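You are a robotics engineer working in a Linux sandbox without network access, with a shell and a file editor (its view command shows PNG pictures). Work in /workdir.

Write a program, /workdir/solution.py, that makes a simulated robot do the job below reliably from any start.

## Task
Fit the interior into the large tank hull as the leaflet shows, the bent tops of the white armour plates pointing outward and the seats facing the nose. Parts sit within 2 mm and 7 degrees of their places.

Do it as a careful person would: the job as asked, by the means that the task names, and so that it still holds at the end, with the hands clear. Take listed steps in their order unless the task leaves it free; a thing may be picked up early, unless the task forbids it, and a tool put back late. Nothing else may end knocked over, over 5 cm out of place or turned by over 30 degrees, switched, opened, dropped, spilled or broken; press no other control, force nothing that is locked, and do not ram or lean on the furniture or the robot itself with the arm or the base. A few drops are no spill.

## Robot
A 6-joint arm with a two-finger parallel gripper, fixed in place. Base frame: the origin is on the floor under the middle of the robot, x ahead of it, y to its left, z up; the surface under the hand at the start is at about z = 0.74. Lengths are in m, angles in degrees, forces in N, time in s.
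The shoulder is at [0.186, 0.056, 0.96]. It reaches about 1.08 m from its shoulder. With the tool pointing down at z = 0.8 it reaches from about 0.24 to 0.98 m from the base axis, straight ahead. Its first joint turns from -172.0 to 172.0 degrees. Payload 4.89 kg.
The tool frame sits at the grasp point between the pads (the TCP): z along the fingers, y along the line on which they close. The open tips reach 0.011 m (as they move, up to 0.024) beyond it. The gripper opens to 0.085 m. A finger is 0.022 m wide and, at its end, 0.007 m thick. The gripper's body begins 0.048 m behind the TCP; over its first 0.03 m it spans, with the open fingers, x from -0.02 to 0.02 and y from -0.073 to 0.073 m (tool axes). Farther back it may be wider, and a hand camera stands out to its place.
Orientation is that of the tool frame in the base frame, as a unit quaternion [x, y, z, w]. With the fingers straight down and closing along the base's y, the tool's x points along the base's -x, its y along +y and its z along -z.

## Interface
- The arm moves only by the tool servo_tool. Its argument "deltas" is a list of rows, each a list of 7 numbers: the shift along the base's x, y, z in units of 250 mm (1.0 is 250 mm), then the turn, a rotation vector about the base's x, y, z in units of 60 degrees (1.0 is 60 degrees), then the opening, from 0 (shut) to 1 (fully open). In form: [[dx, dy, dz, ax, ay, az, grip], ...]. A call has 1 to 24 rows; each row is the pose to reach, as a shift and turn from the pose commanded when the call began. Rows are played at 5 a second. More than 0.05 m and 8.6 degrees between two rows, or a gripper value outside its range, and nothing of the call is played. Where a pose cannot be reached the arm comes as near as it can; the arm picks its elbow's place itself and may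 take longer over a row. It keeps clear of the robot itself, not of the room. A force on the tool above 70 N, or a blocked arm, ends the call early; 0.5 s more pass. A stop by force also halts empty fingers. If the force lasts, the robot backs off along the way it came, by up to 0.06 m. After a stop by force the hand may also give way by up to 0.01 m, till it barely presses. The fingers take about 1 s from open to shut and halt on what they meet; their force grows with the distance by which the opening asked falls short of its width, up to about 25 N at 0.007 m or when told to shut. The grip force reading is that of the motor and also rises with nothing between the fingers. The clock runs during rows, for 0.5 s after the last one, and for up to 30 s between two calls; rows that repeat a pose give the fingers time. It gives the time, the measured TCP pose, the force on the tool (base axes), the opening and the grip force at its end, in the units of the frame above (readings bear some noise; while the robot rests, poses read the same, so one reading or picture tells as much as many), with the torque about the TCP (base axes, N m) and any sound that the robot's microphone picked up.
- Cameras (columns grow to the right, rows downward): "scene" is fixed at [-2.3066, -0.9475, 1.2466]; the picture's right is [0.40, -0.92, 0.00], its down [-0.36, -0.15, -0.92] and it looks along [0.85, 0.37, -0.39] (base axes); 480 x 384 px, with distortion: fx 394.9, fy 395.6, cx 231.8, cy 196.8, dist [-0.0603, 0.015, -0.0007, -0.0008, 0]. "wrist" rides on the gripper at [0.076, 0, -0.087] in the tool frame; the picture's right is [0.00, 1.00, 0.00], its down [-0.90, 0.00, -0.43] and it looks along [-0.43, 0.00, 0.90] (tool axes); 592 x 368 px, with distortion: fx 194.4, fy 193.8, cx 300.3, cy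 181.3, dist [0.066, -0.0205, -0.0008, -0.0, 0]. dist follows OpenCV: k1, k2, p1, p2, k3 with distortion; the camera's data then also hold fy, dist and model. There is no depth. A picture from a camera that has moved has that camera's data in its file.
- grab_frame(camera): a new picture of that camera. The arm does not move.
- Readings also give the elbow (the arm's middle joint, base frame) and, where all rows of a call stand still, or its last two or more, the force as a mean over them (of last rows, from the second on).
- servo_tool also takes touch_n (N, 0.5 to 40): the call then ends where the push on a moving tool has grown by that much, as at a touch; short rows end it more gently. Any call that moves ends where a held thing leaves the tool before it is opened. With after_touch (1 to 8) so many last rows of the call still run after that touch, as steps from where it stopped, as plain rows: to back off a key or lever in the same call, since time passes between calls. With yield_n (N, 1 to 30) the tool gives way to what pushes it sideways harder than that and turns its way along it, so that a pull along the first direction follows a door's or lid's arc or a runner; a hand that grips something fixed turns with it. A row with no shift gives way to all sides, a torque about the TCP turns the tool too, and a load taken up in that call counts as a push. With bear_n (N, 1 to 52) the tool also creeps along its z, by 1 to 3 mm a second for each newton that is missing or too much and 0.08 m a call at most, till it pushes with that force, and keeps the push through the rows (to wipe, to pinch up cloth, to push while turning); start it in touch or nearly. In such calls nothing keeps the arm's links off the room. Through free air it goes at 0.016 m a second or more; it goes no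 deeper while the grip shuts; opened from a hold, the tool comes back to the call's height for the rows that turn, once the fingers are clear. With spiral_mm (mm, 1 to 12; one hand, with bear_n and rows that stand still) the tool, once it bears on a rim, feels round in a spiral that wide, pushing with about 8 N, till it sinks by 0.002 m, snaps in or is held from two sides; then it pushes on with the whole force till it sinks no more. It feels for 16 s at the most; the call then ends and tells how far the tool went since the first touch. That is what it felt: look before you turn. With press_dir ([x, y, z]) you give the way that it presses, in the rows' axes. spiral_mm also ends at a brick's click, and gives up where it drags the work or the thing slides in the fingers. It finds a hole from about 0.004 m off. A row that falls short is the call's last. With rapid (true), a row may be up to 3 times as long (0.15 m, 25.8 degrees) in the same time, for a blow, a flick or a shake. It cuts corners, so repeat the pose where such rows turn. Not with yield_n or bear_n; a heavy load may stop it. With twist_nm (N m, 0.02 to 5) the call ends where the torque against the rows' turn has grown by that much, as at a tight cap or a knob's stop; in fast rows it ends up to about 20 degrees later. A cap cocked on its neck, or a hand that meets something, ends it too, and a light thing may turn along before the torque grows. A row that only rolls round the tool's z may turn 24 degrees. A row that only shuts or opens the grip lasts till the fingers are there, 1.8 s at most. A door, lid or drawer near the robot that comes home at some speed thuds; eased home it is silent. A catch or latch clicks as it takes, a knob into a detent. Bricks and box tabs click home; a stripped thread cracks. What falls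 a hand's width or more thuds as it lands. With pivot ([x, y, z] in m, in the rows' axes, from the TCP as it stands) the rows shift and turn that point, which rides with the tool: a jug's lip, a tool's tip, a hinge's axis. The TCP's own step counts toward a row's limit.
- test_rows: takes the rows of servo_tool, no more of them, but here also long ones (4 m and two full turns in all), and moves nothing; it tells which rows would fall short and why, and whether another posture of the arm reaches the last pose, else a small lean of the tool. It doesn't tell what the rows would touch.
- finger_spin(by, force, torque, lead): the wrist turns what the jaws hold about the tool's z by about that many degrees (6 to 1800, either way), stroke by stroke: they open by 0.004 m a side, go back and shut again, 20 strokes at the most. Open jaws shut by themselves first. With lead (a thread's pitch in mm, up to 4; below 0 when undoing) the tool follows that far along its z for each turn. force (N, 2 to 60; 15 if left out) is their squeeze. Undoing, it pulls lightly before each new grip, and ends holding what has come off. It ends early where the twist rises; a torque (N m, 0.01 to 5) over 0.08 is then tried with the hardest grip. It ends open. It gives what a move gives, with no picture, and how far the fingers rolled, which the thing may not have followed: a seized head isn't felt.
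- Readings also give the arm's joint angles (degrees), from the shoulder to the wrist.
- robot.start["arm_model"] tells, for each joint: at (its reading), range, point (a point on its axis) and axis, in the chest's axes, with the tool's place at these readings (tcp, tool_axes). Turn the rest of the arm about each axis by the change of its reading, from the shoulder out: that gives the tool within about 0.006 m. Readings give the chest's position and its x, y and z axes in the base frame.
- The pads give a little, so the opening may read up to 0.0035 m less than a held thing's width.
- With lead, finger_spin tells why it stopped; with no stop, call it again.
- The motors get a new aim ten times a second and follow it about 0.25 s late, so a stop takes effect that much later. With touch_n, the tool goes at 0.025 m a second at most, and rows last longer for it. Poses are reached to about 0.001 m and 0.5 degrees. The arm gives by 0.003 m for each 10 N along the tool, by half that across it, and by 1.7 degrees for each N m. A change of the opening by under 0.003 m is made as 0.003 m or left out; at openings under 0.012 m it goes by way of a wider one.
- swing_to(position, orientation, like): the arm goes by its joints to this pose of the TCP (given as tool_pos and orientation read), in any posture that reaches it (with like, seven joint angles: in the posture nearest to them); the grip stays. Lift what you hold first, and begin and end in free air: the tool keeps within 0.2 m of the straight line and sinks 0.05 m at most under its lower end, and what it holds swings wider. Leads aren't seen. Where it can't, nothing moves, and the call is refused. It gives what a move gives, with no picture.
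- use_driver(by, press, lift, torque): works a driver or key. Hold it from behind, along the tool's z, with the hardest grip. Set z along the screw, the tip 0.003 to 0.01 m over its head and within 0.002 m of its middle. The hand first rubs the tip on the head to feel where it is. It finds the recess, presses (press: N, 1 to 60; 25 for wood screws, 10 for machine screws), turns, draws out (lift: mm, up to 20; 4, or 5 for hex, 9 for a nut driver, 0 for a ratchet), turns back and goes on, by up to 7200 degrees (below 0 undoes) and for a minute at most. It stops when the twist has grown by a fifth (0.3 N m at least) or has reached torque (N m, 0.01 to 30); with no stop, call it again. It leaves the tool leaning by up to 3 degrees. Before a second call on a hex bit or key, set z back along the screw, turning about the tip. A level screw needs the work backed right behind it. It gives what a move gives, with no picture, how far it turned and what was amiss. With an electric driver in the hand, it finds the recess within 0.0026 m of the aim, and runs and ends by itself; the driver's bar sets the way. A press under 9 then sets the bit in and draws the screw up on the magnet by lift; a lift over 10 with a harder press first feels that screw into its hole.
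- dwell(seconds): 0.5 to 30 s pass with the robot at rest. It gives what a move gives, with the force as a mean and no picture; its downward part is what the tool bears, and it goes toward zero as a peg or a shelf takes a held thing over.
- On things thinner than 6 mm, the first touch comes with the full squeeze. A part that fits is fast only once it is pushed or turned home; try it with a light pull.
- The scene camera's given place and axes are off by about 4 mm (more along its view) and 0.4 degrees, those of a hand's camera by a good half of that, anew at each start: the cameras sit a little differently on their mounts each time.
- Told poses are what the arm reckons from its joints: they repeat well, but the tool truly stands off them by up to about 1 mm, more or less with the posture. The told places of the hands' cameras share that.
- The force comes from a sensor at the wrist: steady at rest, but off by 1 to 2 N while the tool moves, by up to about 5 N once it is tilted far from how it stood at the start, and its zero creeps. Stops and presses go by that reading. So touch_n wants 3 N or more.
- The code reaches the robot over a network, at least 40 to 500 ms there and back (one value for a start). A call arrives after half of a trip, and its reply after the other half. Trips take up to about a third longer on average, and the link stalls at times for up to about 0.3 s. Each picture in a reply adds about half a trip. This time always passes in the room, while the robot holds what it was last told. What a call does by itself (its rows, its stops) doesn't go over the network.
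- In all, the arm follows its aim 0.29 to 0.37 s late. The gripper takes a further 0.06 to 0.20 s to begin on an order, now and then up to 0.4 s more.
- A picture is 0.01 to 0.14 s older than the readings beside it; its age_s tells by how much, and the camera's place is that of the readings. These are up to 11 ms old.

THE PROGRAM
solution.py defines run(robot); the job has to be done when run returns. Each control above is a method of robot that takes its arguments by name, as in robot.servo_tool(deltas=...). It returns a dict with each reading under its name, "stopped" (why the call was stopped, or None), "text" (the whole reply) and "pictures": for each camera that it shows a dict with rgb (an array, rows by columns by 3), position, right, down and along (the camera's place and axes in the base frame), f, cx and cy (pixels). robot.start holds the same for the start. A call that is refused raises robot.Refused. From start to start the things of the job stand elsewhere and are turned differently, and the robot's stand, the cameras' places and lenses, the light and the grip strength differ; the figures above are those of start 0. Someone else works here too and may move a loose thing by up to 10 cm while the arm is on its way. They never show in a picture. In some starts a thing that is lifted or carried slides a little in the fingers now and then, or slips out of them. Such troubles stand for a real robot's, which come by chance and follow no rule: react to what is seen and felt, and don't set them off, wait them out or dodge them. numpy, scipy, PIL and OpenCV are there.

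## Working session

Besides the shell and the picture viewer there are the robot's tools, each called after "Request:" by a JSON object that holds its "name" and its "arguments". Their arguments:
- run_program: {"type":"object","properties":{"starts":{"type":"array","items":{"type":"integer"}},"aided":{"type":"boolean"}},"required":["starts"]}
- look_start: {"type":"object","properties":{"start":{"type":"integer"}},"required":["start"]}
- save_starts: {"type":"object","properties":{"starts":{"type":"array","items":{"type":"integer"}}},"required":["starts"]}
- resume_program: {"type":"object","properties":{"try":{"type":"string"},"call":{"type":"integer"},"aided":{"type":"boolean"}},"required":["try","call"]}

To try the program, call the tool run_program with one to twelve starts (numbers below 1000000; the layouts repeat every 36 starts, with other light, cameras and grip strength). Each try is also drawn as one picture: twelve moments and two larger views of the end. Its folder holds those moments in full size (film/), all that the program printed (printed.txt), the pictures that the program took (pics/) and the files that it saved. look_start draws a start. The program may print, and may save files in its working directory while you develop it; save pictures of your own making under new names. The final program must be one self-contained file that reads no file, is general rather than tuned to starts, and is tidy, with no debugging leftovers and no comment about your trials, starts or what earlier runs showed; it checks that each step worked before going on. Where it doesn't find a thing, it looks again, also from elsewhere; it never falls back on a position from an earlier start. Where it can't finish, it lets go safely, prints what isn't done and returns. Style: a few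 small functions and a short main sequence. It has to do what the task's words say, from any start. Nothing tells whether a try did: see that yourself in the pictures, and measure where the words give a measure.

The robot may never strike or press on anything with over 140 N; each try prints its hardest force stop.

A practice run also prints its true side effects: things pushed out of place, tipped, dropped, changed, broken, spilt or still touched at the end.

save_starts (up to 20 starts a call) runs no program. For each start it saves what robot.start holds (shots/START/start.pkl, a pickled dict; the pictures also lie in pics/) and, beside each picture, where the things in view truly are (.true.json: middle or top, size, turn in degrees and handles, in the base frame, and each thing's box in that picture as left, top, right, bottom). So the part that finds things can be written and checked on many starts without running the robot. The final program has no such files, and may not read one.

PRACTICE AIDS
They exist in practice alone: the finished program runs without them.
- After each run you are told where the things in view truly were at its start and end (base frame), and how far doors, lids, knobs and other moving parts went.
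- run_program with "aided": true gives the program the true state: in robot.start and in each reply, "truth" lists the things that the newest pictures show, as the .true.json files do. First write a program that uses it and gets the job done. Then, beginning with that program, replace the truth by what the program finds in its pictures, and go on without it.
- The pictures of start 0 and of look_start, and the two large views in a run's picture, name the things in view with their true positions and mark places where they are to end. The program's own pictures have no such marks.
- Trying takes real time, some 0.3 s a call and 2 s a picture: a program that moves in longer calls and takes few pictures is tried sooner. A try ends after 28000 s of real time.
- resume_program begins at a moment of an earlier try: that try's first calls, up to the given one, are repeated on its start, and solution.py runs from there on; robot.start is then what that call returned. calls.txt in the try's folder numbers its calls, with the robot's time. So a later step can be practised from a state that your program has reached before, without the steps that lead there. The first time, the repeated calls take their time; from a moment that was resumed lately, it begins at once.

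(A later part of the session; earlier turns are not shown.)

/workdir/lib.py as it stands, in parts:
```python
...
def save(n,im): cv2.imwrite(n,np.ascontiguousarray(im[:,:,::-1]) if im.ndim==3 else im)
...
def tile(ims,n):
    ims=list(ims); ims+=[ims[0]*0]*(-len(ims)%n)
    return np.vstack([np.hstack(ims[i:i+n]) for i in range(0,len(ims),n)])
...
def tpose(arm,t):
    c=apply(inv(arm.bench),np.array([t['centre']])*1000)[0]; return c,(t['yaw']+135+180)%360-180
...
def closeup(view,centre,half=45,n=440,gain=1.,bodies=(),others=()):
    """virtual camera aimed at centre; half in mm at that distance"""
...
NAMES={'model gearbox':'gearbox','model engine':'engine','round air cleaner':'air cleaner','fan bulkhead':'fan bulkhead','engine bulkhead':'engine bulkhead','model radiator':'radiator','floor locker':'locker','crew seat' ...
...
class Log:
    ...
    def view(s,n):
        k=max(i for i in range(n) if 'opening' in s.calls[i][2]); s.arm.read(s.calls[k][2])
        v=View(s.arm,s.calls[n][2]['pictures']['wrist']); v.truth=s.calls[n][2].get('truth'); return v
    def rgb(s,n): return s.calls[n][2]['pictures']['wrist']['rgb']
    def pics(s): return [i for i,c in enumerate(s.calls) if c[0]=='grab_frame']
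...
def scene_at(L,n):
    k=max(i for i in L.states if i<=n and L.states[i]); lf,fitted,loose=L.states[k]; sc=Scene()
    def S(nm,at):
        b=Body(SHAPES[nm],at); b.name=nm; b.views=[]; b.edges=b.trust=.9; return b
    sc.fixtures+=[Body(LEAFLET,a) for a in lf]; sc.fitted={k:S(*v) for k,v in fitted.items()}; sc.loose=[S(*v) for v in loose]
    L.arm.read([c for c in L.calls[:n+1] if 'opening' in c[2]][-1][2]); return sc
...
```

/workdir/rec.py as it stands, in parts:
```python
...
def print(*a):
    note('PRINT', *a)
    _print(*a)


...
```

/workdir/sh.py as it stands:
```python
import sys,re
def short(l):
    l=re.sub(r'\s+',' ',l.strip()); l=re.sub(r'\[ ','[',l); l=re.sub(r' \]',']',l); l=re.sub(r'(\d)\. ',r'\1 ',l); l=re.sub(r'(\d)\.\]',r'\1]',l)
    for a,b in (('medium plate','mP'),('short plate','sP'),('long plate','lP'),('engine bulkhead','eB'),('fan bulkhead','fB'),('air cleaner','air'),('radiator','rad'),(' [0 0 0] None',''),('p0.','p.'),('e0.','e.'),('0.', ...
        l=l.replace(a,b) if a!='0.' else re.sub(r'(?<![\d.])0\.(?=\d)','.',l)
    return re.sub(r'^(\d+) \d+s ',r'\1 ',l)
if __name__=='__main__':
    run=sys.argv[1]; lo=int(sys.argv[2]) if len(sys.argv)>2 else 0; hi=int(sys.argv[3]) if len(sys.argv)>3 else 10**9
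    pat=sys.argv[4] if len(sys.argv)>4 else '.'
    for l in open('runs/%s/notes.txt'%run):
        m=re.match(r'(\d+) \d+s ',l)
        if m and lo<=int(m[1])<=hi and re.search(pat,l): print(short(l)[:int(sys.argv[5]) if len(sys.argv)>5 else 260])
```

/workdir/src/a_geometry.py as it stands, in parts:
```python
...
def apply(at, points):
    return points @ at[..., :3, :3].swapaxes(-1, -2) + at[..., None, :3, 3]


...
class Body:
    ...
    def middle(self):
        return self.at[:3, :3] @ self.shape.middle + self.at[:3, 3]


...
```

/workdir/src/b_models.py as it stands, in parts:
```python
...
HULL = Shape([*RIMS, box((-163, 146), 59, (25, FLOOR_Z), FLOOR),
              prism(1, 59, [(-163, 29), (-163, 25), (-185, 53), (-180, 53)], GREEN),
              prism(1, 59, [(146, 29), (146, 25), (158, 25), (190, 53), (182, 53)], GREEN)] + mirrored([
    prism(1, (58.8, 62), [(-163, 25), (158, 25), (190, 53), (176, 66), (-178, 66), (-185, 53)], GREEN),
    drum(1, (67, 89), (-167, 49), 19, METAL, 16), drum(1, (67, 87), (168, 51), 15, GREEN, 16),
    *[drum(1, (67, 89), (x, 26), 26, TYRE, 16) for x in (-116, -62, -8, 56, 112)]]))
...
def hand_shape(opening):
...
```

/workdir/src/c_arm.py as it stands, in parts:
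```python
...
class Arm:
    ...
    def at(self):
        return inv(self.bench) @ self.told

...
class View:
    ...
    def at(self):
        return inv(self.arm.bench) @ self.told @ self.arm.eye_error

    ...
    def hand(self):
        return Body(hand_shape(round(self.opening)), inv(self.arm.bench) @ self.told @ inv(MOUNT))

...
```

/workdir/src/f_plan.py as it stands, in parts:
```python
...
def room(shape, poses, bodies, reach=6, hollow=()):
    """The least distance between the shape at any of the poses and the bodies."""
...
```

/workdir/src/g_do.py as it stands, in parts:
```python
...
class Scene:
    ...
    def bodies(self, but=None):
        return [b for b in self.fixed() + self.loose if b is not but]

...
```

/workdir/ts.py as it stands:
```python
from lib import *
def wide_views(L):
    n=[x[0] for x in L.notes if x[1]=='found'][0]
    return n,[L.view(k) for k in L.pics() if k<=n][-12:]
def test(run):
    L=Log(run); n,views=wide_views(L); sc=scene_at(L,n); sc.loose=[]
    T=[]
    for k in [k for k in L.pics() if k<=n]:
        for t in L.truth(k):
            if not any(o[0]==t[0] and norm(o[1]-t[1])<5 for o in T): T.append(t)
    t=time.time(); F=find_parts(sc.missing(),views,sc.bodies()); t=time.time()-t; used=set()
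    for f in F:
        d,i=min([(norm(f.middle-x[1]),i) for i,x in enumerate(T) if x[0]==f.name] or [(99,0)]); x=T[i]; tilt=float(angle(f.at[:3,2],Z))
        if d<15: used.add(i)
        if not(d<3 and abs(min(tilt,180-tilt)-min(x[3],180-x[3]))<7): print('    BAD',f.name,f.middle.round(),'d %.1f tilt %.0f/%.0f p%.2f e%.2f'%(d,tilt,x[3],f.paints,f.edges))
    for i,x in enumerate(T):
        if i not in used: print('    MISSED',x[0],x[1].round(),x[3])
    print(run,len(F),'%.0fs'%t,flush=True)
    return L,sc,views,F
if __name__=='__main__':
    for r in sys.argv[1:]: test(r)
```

View /workdir/v/a.png

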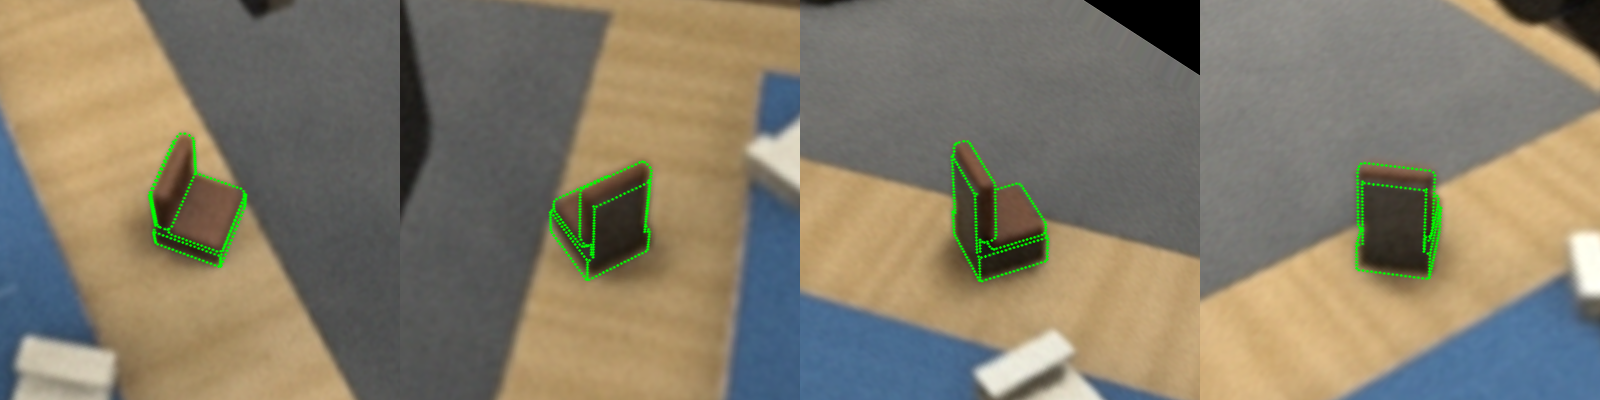

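```bash
cd /workdir; cat > t.py <<'EOF'
from ts import *
import lib
_s=lib.search
def s(names,centre,views,others,tumbled=False):
    b=_s(names,centre,views,others,tumbled)
    if not b or b.trust<.68 or tumbled: print('  T' if tumbled else '   ',centre,[n[:4] for n in names],b and '%s %s p%.2f e%.2f t%.2f'%(b.name,b.middle.round(),b.paints,b.edges,b.trust),flush=True)
    return b
lib.search=s
test(sys.argv[1])
EOF
python3 t.py 023_start108 > o1.txt & python3 t.py 023_start114 > o2.txt; wait; cat o1.txt o2.txt
```

```text
    [-205.   55.   26.] ['gear', 'lock', 'medi', 'seat', 'shor'] locker [-180.   32.   40.] p0.05 e0.33 t0.25
    [300.  -5.  12.] ['gear', 'lock', 'seat'] seat [297.  -1.  22.] p0.69 e0.67 t0.67
    [-410. -185.   26.] ['gear', 'seat'] gearbox [-395. -179.   27.] p0.71 e0.65 t0.65
    [-315. -100.   60.] ['gear', 'lock', 'seat'] gearbox [-332. -110.   50.] p-0.04 e0.26 t-0.19
    [-390. -175.    0.] ['gear', 'lock', 'seat'] gearbox [-395. -179.   27.] p0.71 e0.65 t0.65
    [-360. -175.   26.] ['gear', 'seat'] gearbox [-395. -179.   26.] p0.71 e0.65 t0.65
    [-385. -175.   26.] ['gear', 'seat'] gearbox [-395. -179.   26.] p0.71 e0.65 t0.65
    [-435. -185.   26.] ['gear', 'seat'] gearbox [-395. -179.   27.] p0.72 e0.65 t0.65
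    [290.   5.  42.] ['gear', 'lock', 'seat'] seat [297.  -1.  22.] p0.68 e0.65 t0.65
    [-355.  -80.   60.] ['gear', 'lock', 'seat'] gearbox [-336. -104.   48.] p-0.04 e0.31 t-0.42
    [ 445. -100.   12.] ['gear', 'seat'] seat [450. -99.  13.] p0.38 e0.67 t0.58
    [-410. -190.    0.] ['gear', 'seat'] gearbox [-395. -179.   26.] p0.72 e0.65 t0.65
    [-405. -165.   42.] ['gear', 'seat'] gearbox [-395. -179.   26.] p0.70 e0.65 t0.65
    [140. -75.   0.] ['gear', 'seat'] gearbox [128. -45.  50.] p0.24 e0.36 t0.11
    [ 170. -190.   26.] ['gear', 'seat'] None
    [ 375. -140.   26.] ['gear', 'seat'] None
    [-365. -185.   60.] ['gear', 'seat'] gearbox [-395. -179.   27.] p0.70 e0.65 t0.65
    [140.  80.   0.] ['gear', 'seat'] None
    [445.  55.  26.] ['gear', 'seat'] None
    [-160.   50.    0.] ['gear', 'seat'] gearbox [-198.   26.   49.] p0.03 e0.21 t0.21
  T [-205.   55.   26.] ['gear', 'seat'] seat [-181.   38.   14.] p0.03 e0.20 t0.20
  T [300.  -5.  12.] ['gear', 'seat'] seat [297.  -1.  22.] p0.67 e0.68 t0.68
  T [-410. -185.   26.] ['gear', 'seat'] gearbox [-395. -179.   26.] p0.70 e0.65 t0.65
    MISSED seat [450. -99.  15.] 0
023_start108 16 148s
    [-290.  130.   26.] ['engi', 'gear', 'lock', 'medi', 'seat', 'shor'] engine [-287.  120.   21.] p0.77 e0.66 t0.66
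    [-275.  115.   42.] ['engi', 'gear', 'lock', 'medi', 'seat', 'shor'] engine [-287.  120.   22.] p0.79 e0.65 t0.65
    [-375.  -40.   42.] ['engi', 'gear', 'lock', 'medi', 'seat', 'shor'] gearbox [-366.  -36.   25.] p0.69 e0.60 t0.60
    [-340.  -30.   26.] ['engi', 'gear', 'lock', 'seat'] gearbox [-366.  -36.   25.] p0.69 e0.62 t0.62
    [-285.  120.    0.] ['engi', 'gear', 'lock', 'medi', 'seat', 'shor'] engine [-287.  120.   22.] p0.80 e0.64 t0.64
    [-300.  110.   42.] ['engi', 'gear', 'lock', 'medi', 'seat', 'shor'] engine [-287.  120.   22.] p0.80 e0.66 t0.66
    [-255.  120.   26.] ['engi', 'gear', 'medi', 'seat', 'shor'] engine [-287.  120.   22.] p0.79 e0.64 t0.64
    [-310.  115.   12.] ['engi', 'gear', 'medi', 'seat', 'shor'] engine [-287.  120.   22.] p0.80 e0.64 t0.64
    [-300.  140.    0.] ['engi', 'gear', 'medi', 'seat', 'shor'] engine [-287.  120.   22.] p0.76 e0.66 t0.66
    [-395.  -40.   26.] ['engi', 'gear', 'seat'] gearbox [-366.  -36.   25.] p0.69 e0.60 t0.60
    [ 425. -100.    0.] ['engi', 'gear', 'seat'] seat [ 426. -100.   15.] p0.41 e0.63 t0.61
    [-285.  100.   60.] ['engi', 'gear', 'seat'] engine [-287.  120.   21.] p0.79 e0.64 t0.64
    [455. -30.   0.] ['gear', 'seat'] seat [459. -30.  15.] p0.46 e0.62 t0.62
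    [-360.  -20.   42.] ['gear', 'seat'] gearbox [-366.  -36.   25.] p0.69 e0.61 t0.61
    [-250.  120.   60.] ['gear', 'seat'] seat [-264.  114.   22.] p0.03 e0.37 t-0.29
    [-370.  -30.   12.] ['gear', 'seat'] gearbox [-366.  -36.   26.] p0.70 e0.61 t0.61
    [-350.  -50.   42.] ['gear', 'seat'] gearbox [-366.  -36.   25.] p0.69 e0.60 t0.60
    [-320.  -30.   42.] ['gear', 'seat'] gearbox [-366.  -36.   26.] p0.75 e0.59 t0.59
    [-280.  150.   12.] ['gear', 'seat'] gearbox [-286.  123.   26.] p0.04 e0.37 t-0.27
    [145.  80.  12.] ['gear', 'seat'] gearbox [117.  28.  51.] p0.38 e0.30 t0.19
  T [-375.  -40.   42.] ['gear', 'seat'] gearbox [-366.  -36.   25.] p0.69 e0.62 t0.62
    MISSED seat [ 427. -100.   14.] 0
    MISSED seat [459. -30.  14.] 0
023_start114 15 149s
```

```bash
cd /workdir; cat > t.py <<'EOF'
from lib import *
L=Log('023_start108'); last=None
for n in L.pics():
    if 640<n<860:
        for t in L.calls[n][2].get('truth',[]):
            if 'hull' in t['name'] and 'large' in t['name']:
                c,y=tpose(L.arm,t); s=(tuple(c.round()),y,t['tilt'])
                if s!=last: print(n,t['name'],s)
                last=s
print(sorted({t['name'] for t in L.calls[652][2]['truth']}))
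for n in (664,665,666,714,715,716,717,718,719):
    c=L.calls[n]; r=c[2]; print(n,c[0],len(c[1].get('deltas',[])),apply(inv(L.arm.bench),np.array([r['tool_pos']])*1000)[0],r['stopped'])
sc=scene_at(L,710); p=[b for b in sc.loose if b.name=='medium plate'][0]; print(p.at)
ps=[n for n in L.pics() if 700<n<=724]
save('v/a.png',tile([closeup(L.view(n),p.middle,half=70,n=460,bodies=[p,Body(HULL)],gain=1.3) for n in ps[-6:]],3))
EOF
python3 t.py
```

```text
646 large tank hull ((np.float64(-1.0), np.float64(0.0), np.float64(36.0)), 0.0, 0)
674 large tank hull ((np.float64(-2.0), np.float64(1.0), np.float64(42.0)), -1.0, 4)
700 large tank hull ((np.float64(-3.0), np.float64(2.0), np.float64(42.0)), -2.0, 4)
721 large tank hull ((np.float64(-3.0), np.float64(2.0), np.float64(42.0)), -1.0, 4)
['crew seat', 'engine bulkhead', 'floor locker', 'hull leaflet', 'hull project board', 'large tank hull', 'long inner armour plate', 'medium inner armour plate', 'model breech', 'model engine', 'model gearbox', 'model radiator', 'short inner armour plate', 'stowage rack']
664 servo_tool 1 [-212.07   58.     27.01] None
665 servo_tool 1 [-212.14   58.07   27.21] None
666 servo_tool 4 [-213.27   61.75   27.61] stopped in row 3: the force on the tool changed by as much as was asked; the commanded pose now lies on the row's line, as far along as the tool got
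714 servo_tool 1 [-209.95   61.96   29.11] None
715 servo_tool 1 [-209.95   61.96   29.21] None
716 servo_tool 4 [-213.2    65.22   49.01] None
717 servo_tool 20 [-349.02  -29.07  118.61] stopped in row 12: the held thing left the tool; the commanded pose is now the measured one
718 servo_tool 1 [-349.09  -29.    118.71] None
719 servo_tool 7 [-357.08  -19.73  162.01] None
[[   0.21    0.21    0.96 -236.  ]
 [  -0.98   -0.01    0.22   54.69]
 [   0.05   -0.98    0.2     2.48]
 [   0.      0.      0.      1.  ]]
```

View /workdir/v/a.png

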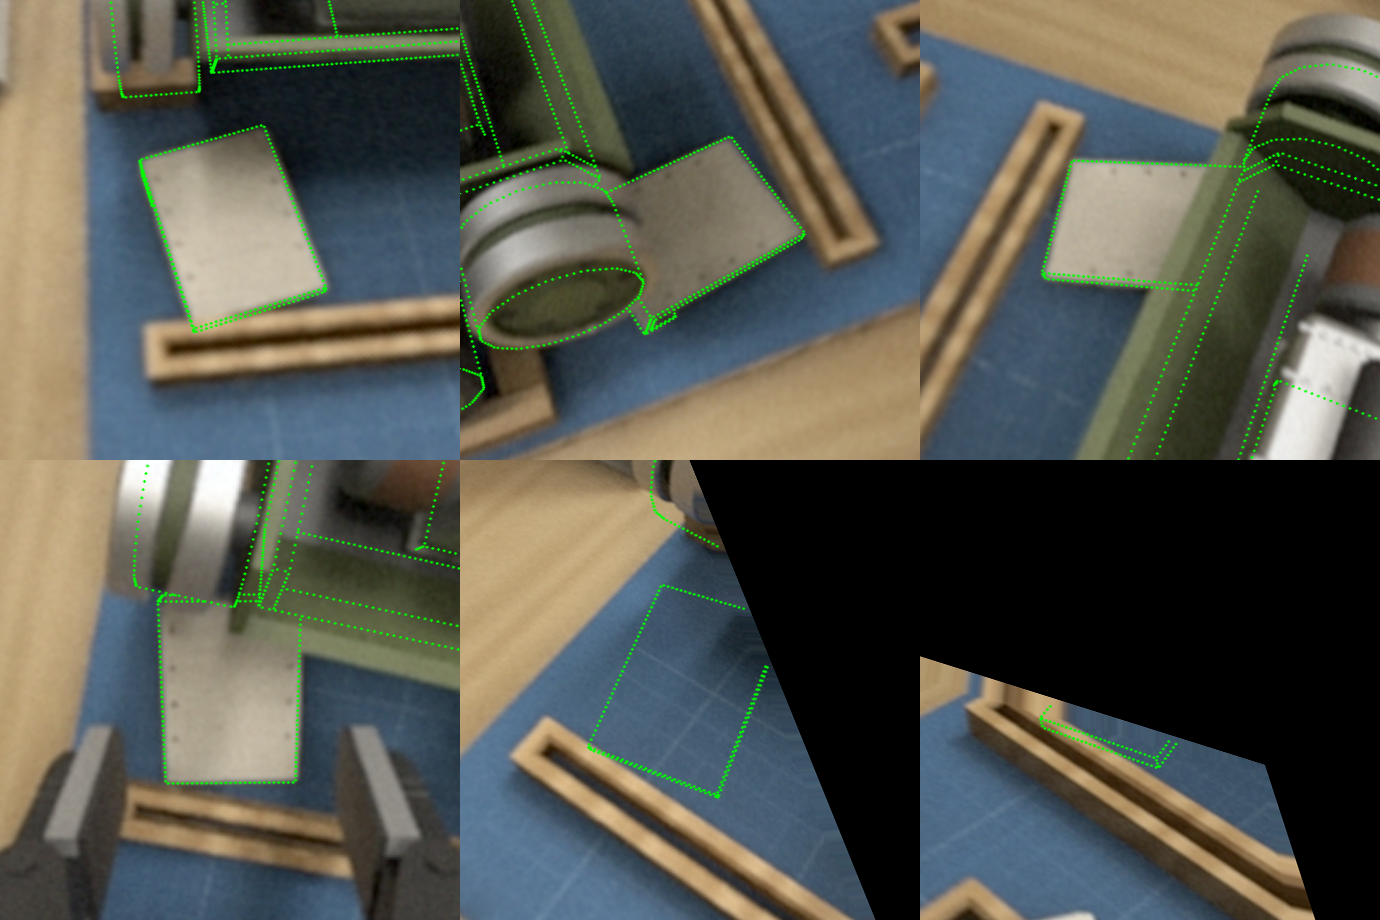

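```bash
cd /workdir; echo 103; python3 sh.py 023_start103 520 575 '.' 250; echo 114;  python3 sh.py 023_start114 0 9999 'PRINT' 100; python3 sh.py 023_start114 0 9999 'plan.*mP|reached.*\[.*[3-9]\.[0-9].*\] \[' 250 | head -20
```

```text
103
522 check <mP [83 -50.4 56] t0 p.74 e.93S> -> <mP [82.5 -51.2 55.4] t2 p.36 e.84S> <mP [82.5 -51.2 55.4] t2 p.36 e.84S>
522 SEATED <mP [82.5 -51.2 55.4] t2 p.36 e.84S> [-.5 -.8 -.6] [1.7 -0 -.1]
526 check <sP [-349.9 -28 6.5] t89 p.82 e.84> -> <sP [-350.1 -27.9 5.9] t89 p.83 e.83> <sP [-350.2 -28 5.8] t89 p.83 e.87>
526 plan <sP [-350.2 -28 5.8] t89 p.83 e.87> [-375,-16 d0 w30 L55 h154 c3.7] [-190,-153 d10 w30 L34 h-90 c4.3] [-190,-153 d10 w13 L0 h-0 c1.7] [126,-46 d8 w13 L0 h-0 c1.7] n4
529 before <sP [-350.2 -28 5.8] t89 p.83 e.87> <sP [-350.1 -27.9 5.8] t89 p.85 e.92> <sP [-350 -27.8 5.8] t89 p.89 e.98>
530 reached [-.3 -.1 45.2] [-1.7 -.9 2.9]
532 PRINT the fingers met something at the sP
536 check <sP [-350.2 -28 5.8] t89 p.83 e.87> -> <sP [-350.1 -27.8 6.1] t89 p.80 e.82> <sP [-350.2 -27.8 6.1] t89 p.81 e.85>
536 plan <sP [-350.2 -27.8 6.1] t89 p.81 e.85> [-375,-16 d0 w30 L55 h156 c3.6] [-190,-153 d10 w30 L34 h-90 c4.3] [-190,-153 d10 w13 L11 h-180 c1.8] [126,-46 d8 w13 L11 h-180 c2.0] n4
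538 before <sP [-350.2 -27.8 6.1] t89 p.81 e.85> <sP [-350.1 -27.9 6] t89 p.83 e.84> <sP [-350.1 -28 6] t89 p.89 e.98>
539 reached [-1.1 0 46.4] [-.1 1.3 4.1]
541 PRINT the fingers met something at the sP
545 check <sP [-350.2 -27.8 6.1] t89 p.81 e.85> -> <sP [-349.9 -28 6.2] t89 p.80 e.82> <sP [-349.9 -28 6.3] t89 p.79 e.87>
545 plan <sP [-349.9 -28 6.3] t89 p.79 e.87> [-375,-16 d0 w30 L55 h157 c3.7] [-190,-153 d10 w30 L34 h-90 c4.5] [-190,-153 d10 w13 L11 h-180 c1.8] [126,-46 d8 w13 L11 h-180 c1.9] n4
547 before <sP [-349.9 -28 6.3] t89 p.79 e.87> <sP [-349.9 -28 6.1] t89 p.82 e.85> <sP [-349.8 -27.9 6.1] t89 p.90 e.99>
548 reached [-2.4 -1.2 45.8] [-.1 1.4 6.2]
550 PRINT the fingers met something at the sP
554 check <sP [-349.9 -28 6.3] t89 p.79 e.87> -> <sP [-350.3 -27.8 6.4] t90 p.76 e.75> <sP [-350.3 -27.7 6.4] t90 p.75 e.81>
554 plan <sP [-350.3 -27.7 6.4] t90 p.75 e.81> [-375,-16 d0 w30 L45 h156 c3.0] [-190,-153 d10 w30 L45 h-90 c5.7] [-190,-153 d10 w13 L11 h-180 c1.8] [126,-46 d8 w13 L11 h-180 c2.1] n4
556 before <sP [-350.3 -27.7 6.4] t90 p.75 e.81> <sP [-350.3 -27.8 6.3] t89 p.79 e.77> <sP [-350.3 -27.8 6.3] t89 p.87 e.97>
557 reached [-.7 -.7 -.7] [-2 -1.4 2.9]
560 lifted True 30 30.00 [-1.4 -1.1 2.3]
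563 in hand <sP [-190.5 -158.1 97.1] t1 p-.04 e.60> <sP [-190.5 -158.2 96] t0 p-.02 e.87> [.8 -0 .7] -.22 30.00
564 hover [-0 .6 .9]
566 landed [0 0] [-.1 -.3 -.4] [-.2 -2 2]
572 check <sP [-190 -157.4 28] t0 p.75 e.81> -> <sP [-189.7 -158.4 27.3] t2 p.56 e.79S> <sP [-189.7 -158.4 27.3] t2 p.56 e.79S>
572 plan <sP [-189.7 -158.4 27.3] t2 p.56 e.79S> [-189,-152 d0 w13 L2 h-0 c1.9] [126,-46 d8 w13 L0 h-0 c1.9] n2
574 before <sP [-189.7 -158.4 27.3] t2 p.56 e.79S> <sP [-189.7 -158.6 27.3] t2 p.65 e.85S> <sP [-189.7 -158.6 27.3] t2 p.89 e.97>
575 reached [-.2 .7 .2] [-.5 -.4 .7]
114
437 PRINT the fingers met something at the mP
446 PRINT the fingers met something at the mP
455 PRINT the fingers met something at the mP
468 PRINT the fingers met something at the mP
477 PRINT the fingers met something at the mP
666 PRINT the sP is not where it was
736 PRINT All parts are fitted.
435 reached [-.9 -.1 4.2] [.4 -1.8 -.8]
444 reached [-.8 .3 4.5] [.4 -1.5 -1.1]
466 reached [-.9 -.2 5.4] [.5 -1.7 -.9]
475 reached [-1.1 .2 4.4] [.6 -1.7 -1.6]
```

```bash
cd /workdir; echo 110; python3 sh.py 023_start110 72 100 '.' 250; for s in 101 125 106; do echo $s; grep -B6 -A3 -E 'PRINT (the|no)' runs/023_start$s/notes.txt | python3 -c "
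import sys; from sh import short
for l in sys.stdin: print(short(l)[:250])"; done
```

```text
110
74 check <gearbox [-143 0 54] t0 p.74 e.71> -> <gearbox [-142.9 -.8 53.9] t0 p.78 e.72S> <gearbox [-142.9 -.8 53.9] t0 p.78 e.72S>
74 SEATED <gearbox [-142.9 -.8 53.9] t0 p.78 e.72S> [.1 -.8 -.1] [-0 0 -.2]
78 check <engine [-377.8 -171.9 30.2] t1 p.63 e.87> -> <engine [-378.1 -172.6 29.6] t0 p.81 e.85> <engine [-378 -172.6 29.5] t0 p.81 e.86>
78 plan <engine [-378 -172.6 29.5] t0 p.81 e.86> [-378,-172 d0 w46 L0 h-54 c1.6] [-58,0 d5 w46 L0 h180 c1.6] n2
80 before <engine [-378 -172.6 29.5] t0 p.81 e.86> <engine [-378 -172.5 29.6] t0 p.80 e.84> <engine [-378.1 -172.4 29.6] t0 p.76 e.85>
81 reached [.7 -.1 .7] [-.1 .1 -.4]
84 lifted False 45.80 41.60 [-.2 .1 .5]
86 PRINT the engine could not be lifted
90 check <engine [-378.2 -172.4 30.3] t0 p.81 e.86> -> <engine [-378.4 -171.6 29.8] t0 p.84 e.84> <engine [-378.5 -171.6 29.8] t0 p.83 e.85>
90 plan <engine [-378.5 -171.6 29.8] t0 p.83 e.85> [-378,-171 d0 w46 L0 h-55 c1.8] [-58,0 d5 w46 L0 h0 c1.8] n2
92 before <engine [-378.5 -171.6 29.8] t0 p.83 e.85> <engine [-378.6 -171.6 29.8] t0 p.81 e.79> <engine [-378.7 -171.6 29.8] t0 p.75 e.79>
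93 reached [.5 -.3 .1] [-.4 1.1 -.1]
96 lifted True 45.80 46.00 [-.5 .9 -1.1]
98 in hand <engine [-57.4 -.9 128] t0 p.59 e.41> <engine [-58.2 -1 120.6] t0 p.63 e.81> [-.8 .1 7.6] -.11 46.00
99 hover [-.2 .7 -0]
101
262 SEATED <seat [121.7 20 49.9] t0 p1.17 e.59S> [-.3 -1 -.1] [-0 0 -.3]
266 check <seat [418.2 93.8 17.7] t16 p.65 e.76> -> <seat [418.6 93.6 17.5] t16 p.72 e.80> <seat [418.7 93.6 17.4] t15 p.71 e.81>
266 plan <seat [418.7 93.6 17.4] t15 p.71 e.81> [412,93 d0 w7 L33 h26 c3.0] [-340,-150 d0 w7 L45 h-90 c3.5] [-340,-150 d0 w26 L0 h180 c2.1] [122,-21 d5 w26 L0 h180 c2.7] n114
268 before <seat [418.7 93.6 17.4] t15 p.71 e.81> <seat [418.7 93.7 17.5] t16 p.73 e.76> <seat [418.6 93.8 17.6] t15 p.80 e.67>
269 reached [-1.5 .2 .8] [1 -.7 2.2]
270 pinched 6.80 10.30
272 PRINT the seat was not gripped well
276 check <seat [418.7 93.6 17.4] t15 p.71 e.81> -> <seat [418.6 93.6 17.7] t15 p.70 e.80> <seat [418.6 93.6 17.7] t15 p.70 e.80>
276 plan <seat [418.6 93.6 17.7] t15 p.70 e.80> [412,93 d0 w7 L33 h26 c3.2] [-340,-150 d0 w7 L45 h135 c3.7] [-340,-150 d0 w26 L0 h45 c2.2] [122,-21 d5 w26 L0 h180 c2.8] n70
278 before <seat [418.6 93.6 17.7] t15 p.70 e.80> <seat [418.6 93.6 17.7] t15 p.71 e.73> <seat [418.7 93.6 17.7] t15 p.78 e.63>
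125
149 SEATED <rad [-58.1 -44.1 55.4] t0 p.78 e.80S> [-.1 -.1 -.2] [-0 -0 .1]
153 check <locker [314.2 83 10.5] t0 p.83 e.93> -> <locker [314 82.9 10.5] t0 p.91 e.91> <locker [314 82.9 10.5] t0 p.91 e.91>
153 plan <locker [314 82.9 10.5] t0 p.91 e.91> [314,82 d0 w22 L0 h-115 c1.8] [28,0 d5 w22 L0 h-90 c2.0] n2
156 before <locker [314 82.9 10.5] t0 p.91 e.91> <locker [314.1 83 10.6] t0 p.91 e.88> <locker [314 83.1 10.6] t0 p.93 e.90>
157 reached [.7 .6 -.4] [.4 .3 -.9]
159 pinched 22 18.30
161 PRINT the locker was not gripped well
165 check <locker [314 82.9 10.5] t0 p.91 e.91> -> <locker [313.9 82.8 11.1] t2 p-.96 e.17> <locker [284.6 30.9 10.5] t0 p.89 e.89>
165 plan <locker [284.6 30.9 10.5] t0 p.89 e.89> [284,30 d0 w22 L11 h-115 c2.1] [28,0 d5 w22 L11 h-90 c2.4] n6
167 before <locker [284.6 30.9 10.5] t0 p.89 e.89> <locker [284.6 30.9 10.5] t0 p.91 e.91> <locker [284.7 30.8 10.5] t0 p.93 e.94>
--
501 landed [1.1 -1.1] [1.2 -1.1 11.3] [.7 -.5 .6]
503 landed [-1.1 1.1] [-1.3 0 10.7] [-.6 -.7 .7]
505 landed [2.2 0] [1.9 .4 11] [.1 -.9 .7]
507 landed [-2.2 -0] [-2.3 -.4 9.5] [.2 .5 -.5]
509 landed [0 2.2] [.1 2 11.7] [-.4 .3 .2]
511 landed [-0 -2.2] [.5 -2.6 12.6] [0 -.8 .4]
518 PRINT the sP did not go into its place
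522 check <sP [-40.1 -158.5 31.5] t0 p.62 e.90S> -> <sP [-39.9 -158.7 27.4] t3 p.33 e.48S> <sP [-43.1 -158.7 27.3] t3 p.47 e.92>
522 plan <sP [-43.1 -158.7 27.3] t3 p.47 e.92> [-43,-152 d0 w13 L12 h-1 c1.7] [126,46 d8 w13 L11 h180 c2.0] n2
525 before <sP [-43.1 -158.7 27.3] t3 p.47 e.92> <sP [-43.1 -158.7 27.3] t3 p.58 e.95> <sP [-43.1 -158.7 27.3] t4 p.84 e.99>
--
568 check <mP [50.7 -182.4 5.8] t89 p.69 e.75> -> <mP [50.8 -182.9 6.2] t89 p.77 e.86> <mP [50.8 -182.9 6.2] t89 p.78 e.88>
568 plan <mP [50.8 -182.9 6.2] t89 p.78 e.88> [22,-183 d0 w56 L1 h91 c4.2] [-340,-122 d0 w56 L0 h-0 c3.7] [-340,-122 d0 w40 L56 h90 c3.6] [-190,-153 d10 w40 L34 h-90 c4.3] [-190,-153 d10 w13 L0 h-0 c1.7] [83,-46 d8 w13 L0 h-0 c1.7] n33
571 before <mP [50.8 -182.9 6.2] t89 p.78 e.88> <mP [50.9 -182.9 6.3] t89 p.78 e.86> <mP [51.1 -182.9 6.3] t89 p.79 e.93>
572 reached [.1 .4 .2] [.2 .5 .1]
575 lifted True 56 56.10 [-.1 -.2 -1.5]
577 STOPPED stopped in row 18: the held thing left the tool; the commanded pose is now the measured one []
579 PRINT the arm was stopped on its way
583 check <mP [-339.5 -149.9 6.6] t90 p.78 e.88> -> <mP [-338.9 -150.8 5.2] t89 p-.02 e.33> <mP [-321.1 -152.2 6.7] t91 p.80 e.83>
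583 plan <mP [-321.1 -152.2 6.7] t91 p.80 e.83> [-315,-124 d0 w40 L57 h78 c3.9] [-190,-153 d10 w40 L34 h-90 c4.4] [-190,-153 d10 w13 L0 h-0 c1.8] [83,-46 d8 w13 L0 h-0 c1.8] n4
585 before <mP [-321.1 -152.2 6.7] t91 p.80 e.83> <mP [-321.2 -152.6 5.9] t89 p.79 e.82> <mP [-321.2 -152.6 5.9] t89 p.75 e.92>
106
186 landed [0 0] [.4 .1 -1] [-.4 .2 1.3]
192 check <rad [-58 -44 55.6] t0 p.69 e.84S> -> <rad [-57.8 -44 54.9] t0 p.87 e.73S> <rad [-57.8 -44 54.9] t0 p.87 e.73S>
192 SEATED <rad [-57.8 -44 54.9] t0 p.87 e.73S> [.2 -0 -.7] [.1 -0 -.3]
196 check <locker [364.7 86.9 10.7] t0 p.78 e.88> -> <locker [365 87.1 10.5] t1 p.85 e.89> <locker [365 87.1 10.5] t1 p.85 e.90>
196 plan <locker [365 87.1 10.5] t1 p.85 e.90> [365,87 d0 w56 L35 h77 c2.6] [28,0 d5 w56 L34 h0 c3.5] n3
200 before <locker [365 87.1 10.5] t1 p.85 e.90> <locker [365 87.1 10.5] t1 p.31 e.65> <locker [365.1 87.1 10.5] t1 p-.98 e.13>
200 PRINT the locker is not where it was
204 check <locker [365 87.1 10.5] t1 p.85 e.90> -> <locker [364.6 86.1 10.6] t1 p-.93 e.14> <locker [320.8 54 11] t3 p.90 e.81>
204 plan <locker [320.8 54 11] t3 p.90 e.81> [321,53 d0 w56 L23 h79 c2.9] [28,0 d5 w56 L23 h180 c3.4] n5
206 before <locker [320.8 54 11] t3 p.90 e.81> <locker [321.1 53.9 10.6] t1 p.90 e.85> <locker [321.2 53.9 10.6] t1 p.98 e.77>
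--
567 landed [-1.1 -0] [-.8 -.1 7.3] [-.8 -.3 -.2]
568 pushed [-.9 -.6 .3] [-1 -.6 1.8]
574 check <mP [83 -50.4 56] t0 p.63 e.89S> -> <mP [82.3 -50.9 55.7] t1 p.23 e.82S> <mP [82.3 -50.9 55.7] t1 p.23 e.82S>
574 SEATED <mP [82.3 -50.9 55.7] t1 p.23 e.82S> [-.7 -.5 -.3] [1.4 -0 -.1]
578 check <sP [-208 -68.1 6.4] t89 p.76 e.76> -> <sP [-208.3 -68.1 6.8] t90 p.81 e.61> <sP [-208 -68.1 6.8] t91 p.82 e.66>
582 again <sP [-208.3 -68.1 6] t88 p.79 e.74> <sP [-208.3 -68 6.4] t89 p.78 e.72> <sP [-208.3 -68.1 6] t88 p.79 e.74>
582 PRINT no way was found to take the sP
586 check <sP [-208.3 -68.1 6] t88 p.79 e.74> -> <sP [-208.2 -68.1 6.6] t90 p.82 e.76> <sP [-208.2 -68.1 6.6] t90 p.82 e.79>
586 plan <sP [-208.2 -68.1 6.6] t90 p.82 e.79> [-235,-72 d0 w30 L0 h-171 c5.2] [-368,-150 d0 w30 L0 h180 c4.7] [-368,-150 d0 w30 L56 h180 c3.9] [-190,-153 d10 w30 L34 h-90 c4.6] [-190,-153 d10 w13 L0 h-180 c2.0] [126,-46 d8 w13 L0 h-180 c2.0] n18 [-8
589 before <sP [-208.2 -68.1 6.6] t90 p.82 e.79> <sP [-208.2 -68 6.6] t90 p.81 e.75> <sP [-208.3 -68 6.6] t90 p.79 e.88>
```

```bash
cd /workdir; cat > t.py <<'EOF'
from lib import *
L=Log('023_start103')
for n in (528,530,539,548,557):
    c=L.calls[n]; r=c[2]; print(n,len(c[1].get('deltas',[])),r['text'].replace('\n',' | ')[:520])
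EOF
python3 t.py; python3 sh.py 023_start114 425 492 '.' 250; echo; python3 sh.py 023_start125 465 518 '.' 250
```

```text
528 16 time_s: 1248.9 | tool_pos: [0.6764, -0.2757, 0.8015] | orientation: [0.878, 0.161, 0.443, -0.086] | force: [-0.4, -1.1, 14.5] | torque: [-0.56, 1.13, 0.16] | opening: 0.0384 | grip_force: 0.0 | joint angles: [-52.5, 43.2, 0.0, 113.4, 177.3, 39.4, 116.6] | elbow: [0.243, -0.2261, 1.27] | joints allow a turn about the tool's z of: [50.0, -290.0] | chest position: [-0.0001, 0.0001, 0.96] | chest axes: [[1.0, 0.0, 0.0002], [0.0, 1.0, -0.0002], [-0.0002, 0.0002, 1.0]]
530 4 time_s: 1250.3 | tool_pos: [0.6774, -0.2747, 0.7994] | orientation: [0.881, 0.159, 0.438, -0.086] | force: [-1.7, -0.9, 2.9] | torque: [0.03, 0.08, 0.07] | opening: 0.0384 | grip_force: 0.1 | joint angles: [-52.2, 43.3, 0.0, 113.3, 177.3, 40.0, 117.1] | elbow: [0.2439, -0.226, 1.269] | joints allow a turn about the tool's z of: [50.0, -290.0] | chest position: [0.0, 0.0, 0.96] | chest axes: [[1.0, 0.0, 0.0], [0.0, 1.0, 0.0], [0.0, 0.0, 1.0]] | stopped in row 2: the force on the tool changed by as much as was asked;
539 4 time_s: 1270.5 | tool_pos: [0.6763, -0.2744, 0.8004] | orientation: [0.877, 0.161, 0.446, -0.08] | force: [-0.1, 1.3, 4.1] | torque: [-0.06, 0.17, -0.05] | opening: 0.0384 | grip_force: 0.0 | joint angles: [-52.4, 43.6, 0.0, 113.8, 179.3, 39.5, 117.3] | elbow: [0.2439, -0.228, 1.2679] | joints allow a turn about the tool's z of: [50.0, -290.0] | chest position: [0.0, 0.0, 0.96] | chest axes: [[1.0, 0.0, 0.0], [0.0, 1.0, -0.0001], [0.0, 0.0001, 1.0]] | stopped in row 1: the force on the tool changed by as much as wa
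548 4 time_s: 1290.5 | tool_pos: [0.676, -0.276, 0.802] | orientation: [0.874, 0.164, 0.45, -0.081] | force: [-0.1, 1.4, 6.2] | torque: [-0.16, 0.39, -0.05] | opening: 0.0384 | grip_force: 0.1 | joint angles: [-52.7, 43.6, 0.0, 113.8, 179.0, 38.8, 116.6] | elbow: [0.243, -0.229, 1.2679] | joints allow a turn about the tool's z of: [60.0, -290.0] | chest position: [0.0, 0.0, 0.96] | chest axes: [[1.0, 0.0, 0.0], [0.0, 1.0, 0.0], [0.0, 0.0, 1.0]] | stopped in row 1: the force on the tool changed by as much as was asked; th
557 4 time_s: 1311.7 | tool_pos: [0.7144, -0.2607, 0.7757] | orientation: [0.911, 0.172, 0.37, -0.069] | force: [-2.0, -1.4, 2.9] | torque: [0.08, 0.0, 0.09] | opening: 0.0384 | grip_force: 0.1 | joint angles: [-46.0, 45.0, 0.0, 107.3, 172.9, 50.0, 120.3] | elbow: [0.2738, -0.2108, 1.261] | joints allow a turn about the tool's z of: [50.0, -290.0] | chest position: [0.0, 0.0, 0.96] | chest axes: [[1.0, 0.0, 0.0], [0.0, 1.0, 0.0], [0.0, 0.0, 1.0]]
428 check <lP [30 50.4 56] t0 p.65 e.74S> -> <lP [30 51.7 55.4] t3 p.36 e.81S> <lP [30 51.7 55.4] t3 p.36 e.81S>
428 SEATED <lP [30 51.7 55.4] t3 p.36 e.81S> [0 1.3 -.6] [-3.1 0 -0]
432 follow <mP [-32.9 -199.7 4.7] t94 p.75 e.72> -> <mP [-32.5 -200 5.3] t93 p.74 e.79>
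432 check <mP [20 -208.5 4.3] t81 p.76 e.75> -> <mP [20.2 -208.4 4] t80 p.78 e.79> <mP [20.1 -208.3 3.9] t80 p.78 e.86>
432 plan <mP [20.1 -208.3 3.9] t80 p.78 e.86> [7,-232 d0 w40 L46 h-111 c3.0] [40,-153 d10 w40 L34 h90 c4.2] [40,-153 d10 w13 L0 h180 c1.7] [83,46 d8 w13 L0 h180 c1.7] n4
434 before <mP [20.1 -208.3 3.9] t80 p.78 e.86> <mP [20.1 -208.2 3.7] t80 p.78 e.80> <mP [20.3 -208 3.7] t80 p.79 e.83>
435 reached [-.9 -.1 4.2] [.4 -1.8 -.8]
437 PRINT the fingers met something at the mP
441 follow <mP [-32.5 -200 5.3] t93 p.74 e.79> -> <mP [-33 -199.9 4.8] t93 p.74 e.82>
441 check <mP [20.1 -208.3 3.9] t80 p.78 e.86> -> <mP [20.4 -208.2 3.7] t80 p.78 e.77> <mP [20.4 -208.2 3.7] t80 p.78 e.77>
441 plan <mP [20.4 -208.2 3.7] t80 p.78 e.77> [8,-232 d0 w40 L47 h-112 c3.3] [40,-153 d10 w40 L34 h90 c4.3] [40,-153 d10 w13 L0 h180 c1.9] [83,46 d8 w13 L0 h180 c1.9] n4
443 before <mP [20.4 -208.2 3.7] t80 p.78 e.77> <mP [20.4 -208.1 3.7] t80 p.79 e.78> <mP [20.4 -208.1 3.7] t81 p.80 e.84>
444 reached [-.8 .3 4.5] [.4 -1.5 -1.1]
446 PRINT the fingers met something at the mP
450 follow <mP [-33 -199.9 4.8] t93 p.74 e.82> -> <mP [-33.1 -199.9 4.5] t94 p.76 e.82>
450 check <mP [20.4 -208.2 3.7] t80 p.78 e.77> -> <mP [20.3 -208.1 3.6] t80 p.78 e.79> <mP [20.3 -208.1 3.6] t80 p.78 e.79>
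450 plan <mP [20.3 -208.1 3.6] t80 p.78 e.79> [7,-231 d0 w40 L47 h-112 c3.2] [40,-153 d10 w40 L34 h90 c4.5] [40,-153 d10 w13 L0 h0 c1.7] [83,46 d8 w13 L0 h0 c2.2] n4
452 before <mP [20.3 -208.1 3.6] t80 p.78 e.79> <mP [20.3 -208.1 3.5] t81 p.79 e.78> <mP [20.4 -208 3.5] t81 p.82 e.88>
453 reached [-.9 -.3 3] [.3 -2.1 -.8]
455 PRINT the fingers met something at the mP
459 follow <mP [-33.1 -199.9 4.5] t94 p.76 e.82> -> <mP [-33.1 -199.9 4.7] t94 p.77 e.79>
459 check <mP [20.3 -208.1 3.6] t80 p.78 e.79> -> <mP [20.1 -208.1 3.6] t80 p.77 e.63> <mP [20 -208.5 4.4] t82 p.74 e.64>
463 again <mP [20.3 -208.1 3.5] t80 p.78 e.77> <mP [20.2 -208.2 3.6] t80 p.78 e.75> <mP [20.3 -208.1 3.5] t80 p.78 e.77>
463 plan <mP [20.3 -208.1 3.5] t80 p.78 e.77> [8,-232 d0 w40 L47 h-111 c3.2] [40,-153 d10 w40 L34 h90 c4.2] [40,-153 d10 w13 L11 h0 c2.0] [83,46 d8 w13 L11 h0 c2.0] n4
465 before <mP [20.3 -208.1 3.5] t80 p.78 e.77> <mP [20.3 -208.1 3.5] t80 p.78 e.75> <mP [20.3 -208 3.5] t81 p.81 e.88>
466 reached [-.9 -.2 5.4] [.5 -1.7 -.9]
468 PRINT the fingers met something at the mP
472 follow <mP [-33.1 -199.9 4.7] t94 p.77 e.79> -> <mP [-33.2 -200.2 4.6] t93 p.74 e.76>
472 check <mP [20.3 -208.1 3.5] t80 p.78 e.77> -> <mP [19.9 -208.4 3.9] t80 p.76 e.78> <mP [19.9 -208.4 4] t80 p.76 e.80>
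472 plan <mP [19.9 -208.4 4] t80 p.76 e.80> [7,-232 d0 w40 L46 h-112 c3.1] [40,-153 d10 w40 L34 h90 c4.3] [40,-153 d10 w13 L11 h180 c1.8] [83,46 d8 w13 L11 h180 c1.8] n4
474 before <mP [19.9 -208.4 4] t80 p.76 e.80> <mP [20 -208.3 3.5] t80 p.78 e.80> <mP [20.1 -208.2 3.5] t80 p.81 e.90>
475 reached [-1.1 .2 4.4] [.6 -1.7 -1.6]
477 PRINT the fingers met something at the mP
482 follow <mP [-33.2 -200.2 4.6] t93 p.74 e.76> -> <mP [-33 -200 5] t93 p.72 e.79>
482 check <mP [19.9 -208.4 4] t80 p.76 e.80> -> <mP [20.3 -208.4 4] t80 p.74 e.80> <mP [20.3 -208.4 4] t80 p.74 e.82>
482 plan <mP [20.3 -208.4 4] t80 p.74 e.82> [7,-232 d0 w40 L47 h-111 c3.6] [40,-153 d10 w40 L34 h90 c4.9] [40,-153 d10 w13 L0 h0 c1.9] [83,46 d8 w13 L0 h0 c1.9] n4
485 before <mP [20.3 -208.4 4] t80 p.74 e.82> <mP [20.3 -208.3 3.9] t80 p.75 e.82> <mP [20.3 -208.2 3.9] t80 p.82 e.90>
486 reached [-.8 -.1 1.6] [0 -1.1 -1.1]
489 lifted True 40 40.00 [1.3 -1.2 -2.4]
492 in hand <mP [40 -148.2 97.4] t0 p-.31 e.35> <mP [39.9 -148.6 95.6] t2 p-.26 e.83> [.8 0 1.8] -1.97 40.00

465 hover [-.3 .1 -.2]
467 landed [0 0] [.7 .5 .9] [.8 -.1 -3]
473 check <sP [-40 -157.4 28] t0 p.85 e.87> -> <sP [-39.5 -157.7 27.7] t1 p.62 e.90S> <sP [-39.5 -157.7 27.7] t1 p.62 e.90S>
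473 plan <sP [-39.5 -157.7 27.7] t1 p.62 e.90S> [-39,-153 d0 w13 L11 h-180 c1.7] [126,46 d8 w13 L11 h0 c1.8] n2
475 before <sP [-39.5 -157.7 27.7] t1 p.62 e.90S> <sP [-39.5 -157.8 27.8] t0 p.65 e.90S> <sP [-39.4 -157.9 27.8] t0 p.81 e.93>
476 reached [.2 .3 -.3] [.6 -.2 -.2]
479 lifted True 12.80 12.90 [.7 .4 -.6]
482 in hand <sP [125.9 50.1 126] t0 p-.02 e.65> <sP [127 50.3 122.5] t3 p-.03 e.77> [.4 .1 3.7] 2.86 12.90
483 hover [.2 .4 -.3]
485 landed [0 0] [-.3 .2 11] [-.2 .2 -.3]
487 landed [1.1 0] [1.4 -.5 10.9] [-.6 -.1 .6]
489 landed [-1.1 -0] [-.9 .3 10.6] [.4 -.6 .3]
491 landed [0 1.1] [-.1 .6 10.9] [0 .4 0]
493 landed [-0 -1.1] [-.1 -.3 10.7] [-.4 -.6 .9]
495 landed [0 0] [.2 -.2 10.5] [.2 -.4 1.2]
497 landed [1.1 1.1] [1.6 1 11.1] [.4 0 -.5]
499 landed [-1.1 -1.1] [-1.2 -.2 10.6] [0 -.6 .4]
501 landed [1.1 -1.1] [1.2 -1.1 11.3] [.7 -.5 .6]
503 landed [-1.1 1.1] [-1.3 0 10.7] [-.6 -.7 .7]
505 landed [2.2 0] [1.9 .4 11] [.1 -.9 .7]
507 landed [-2.2 -0] [-2.3 -.4 9.5] [.2 .5 -.5]
509 landed [0 2.2] [.1 2 11.7] [-.4 .3 .2]
511 landed [-0 -2.2] [.5 -2.6 12.6] [0 -.8 .4]
518 PRINT the sP did not go into its place
```

```bash
cd /workdir; cat > t.py <<'EOF'
from lib import *
L=Log('023_start103'); seen={}
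for n in L.pics():
    if n<60 or 500<n<560:
        for t in L.calls[n][2].get('truth',[]):
            if t['name'] not in NAMES or n>500 and 'short' in t['name']: seen[(t['name'],tuple(int(x) for x in tpose(L.arm,t)[0].round(-1)))]=t.get('size')
for k,v in seen.items(): print(k,v)
v=L.view(529); sc=scene_at(L,529); print(L.arm.at, sorted((round(float(room(hand_shape(38),v.hand.at[None],[b],30)),1),getattr(b,'name',i)) for i,b in enumerate(sc.bodies()))[:4])
ims=[L.rgb(n) for n in (524,526,529)]
save('v/a.png',tile([cv2.resize(i,None,fx=1.15,fy=1.15) for i in ims],2))
EOF
python3 t.py; ls runs/023_start103/film
```

```text
00_0s.png
01_43s.png
02_116s.png
03_173s.png
04_245s.png
05_345s.png
06_438s.png
07_607s.png
08_864s.png
09_1066s.png
10_1258s.png
11_1420s.pngTraceback (most recent call last):
  File "/workdir/t.py", line 6, in <module>
    if t['name'] not in NAMES or n>500 and 'short' in t['name']: seen[(t['name'],tuple(int(x) for x in tpose(L.arm,t)[0].round(-1)))]=t.get('size')
                                                                                                       ~~~~~^^^^^^^^^
  File "/workdir/lib.py", line 42, in tpose
    c=apply(inv(arm.bench),np.array([t['centre']])*1000)[0]; return c,(t['yaw']+135+180)%360-180
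                                                                       ~^^^^^^^
KeyError: 'yaw'
```

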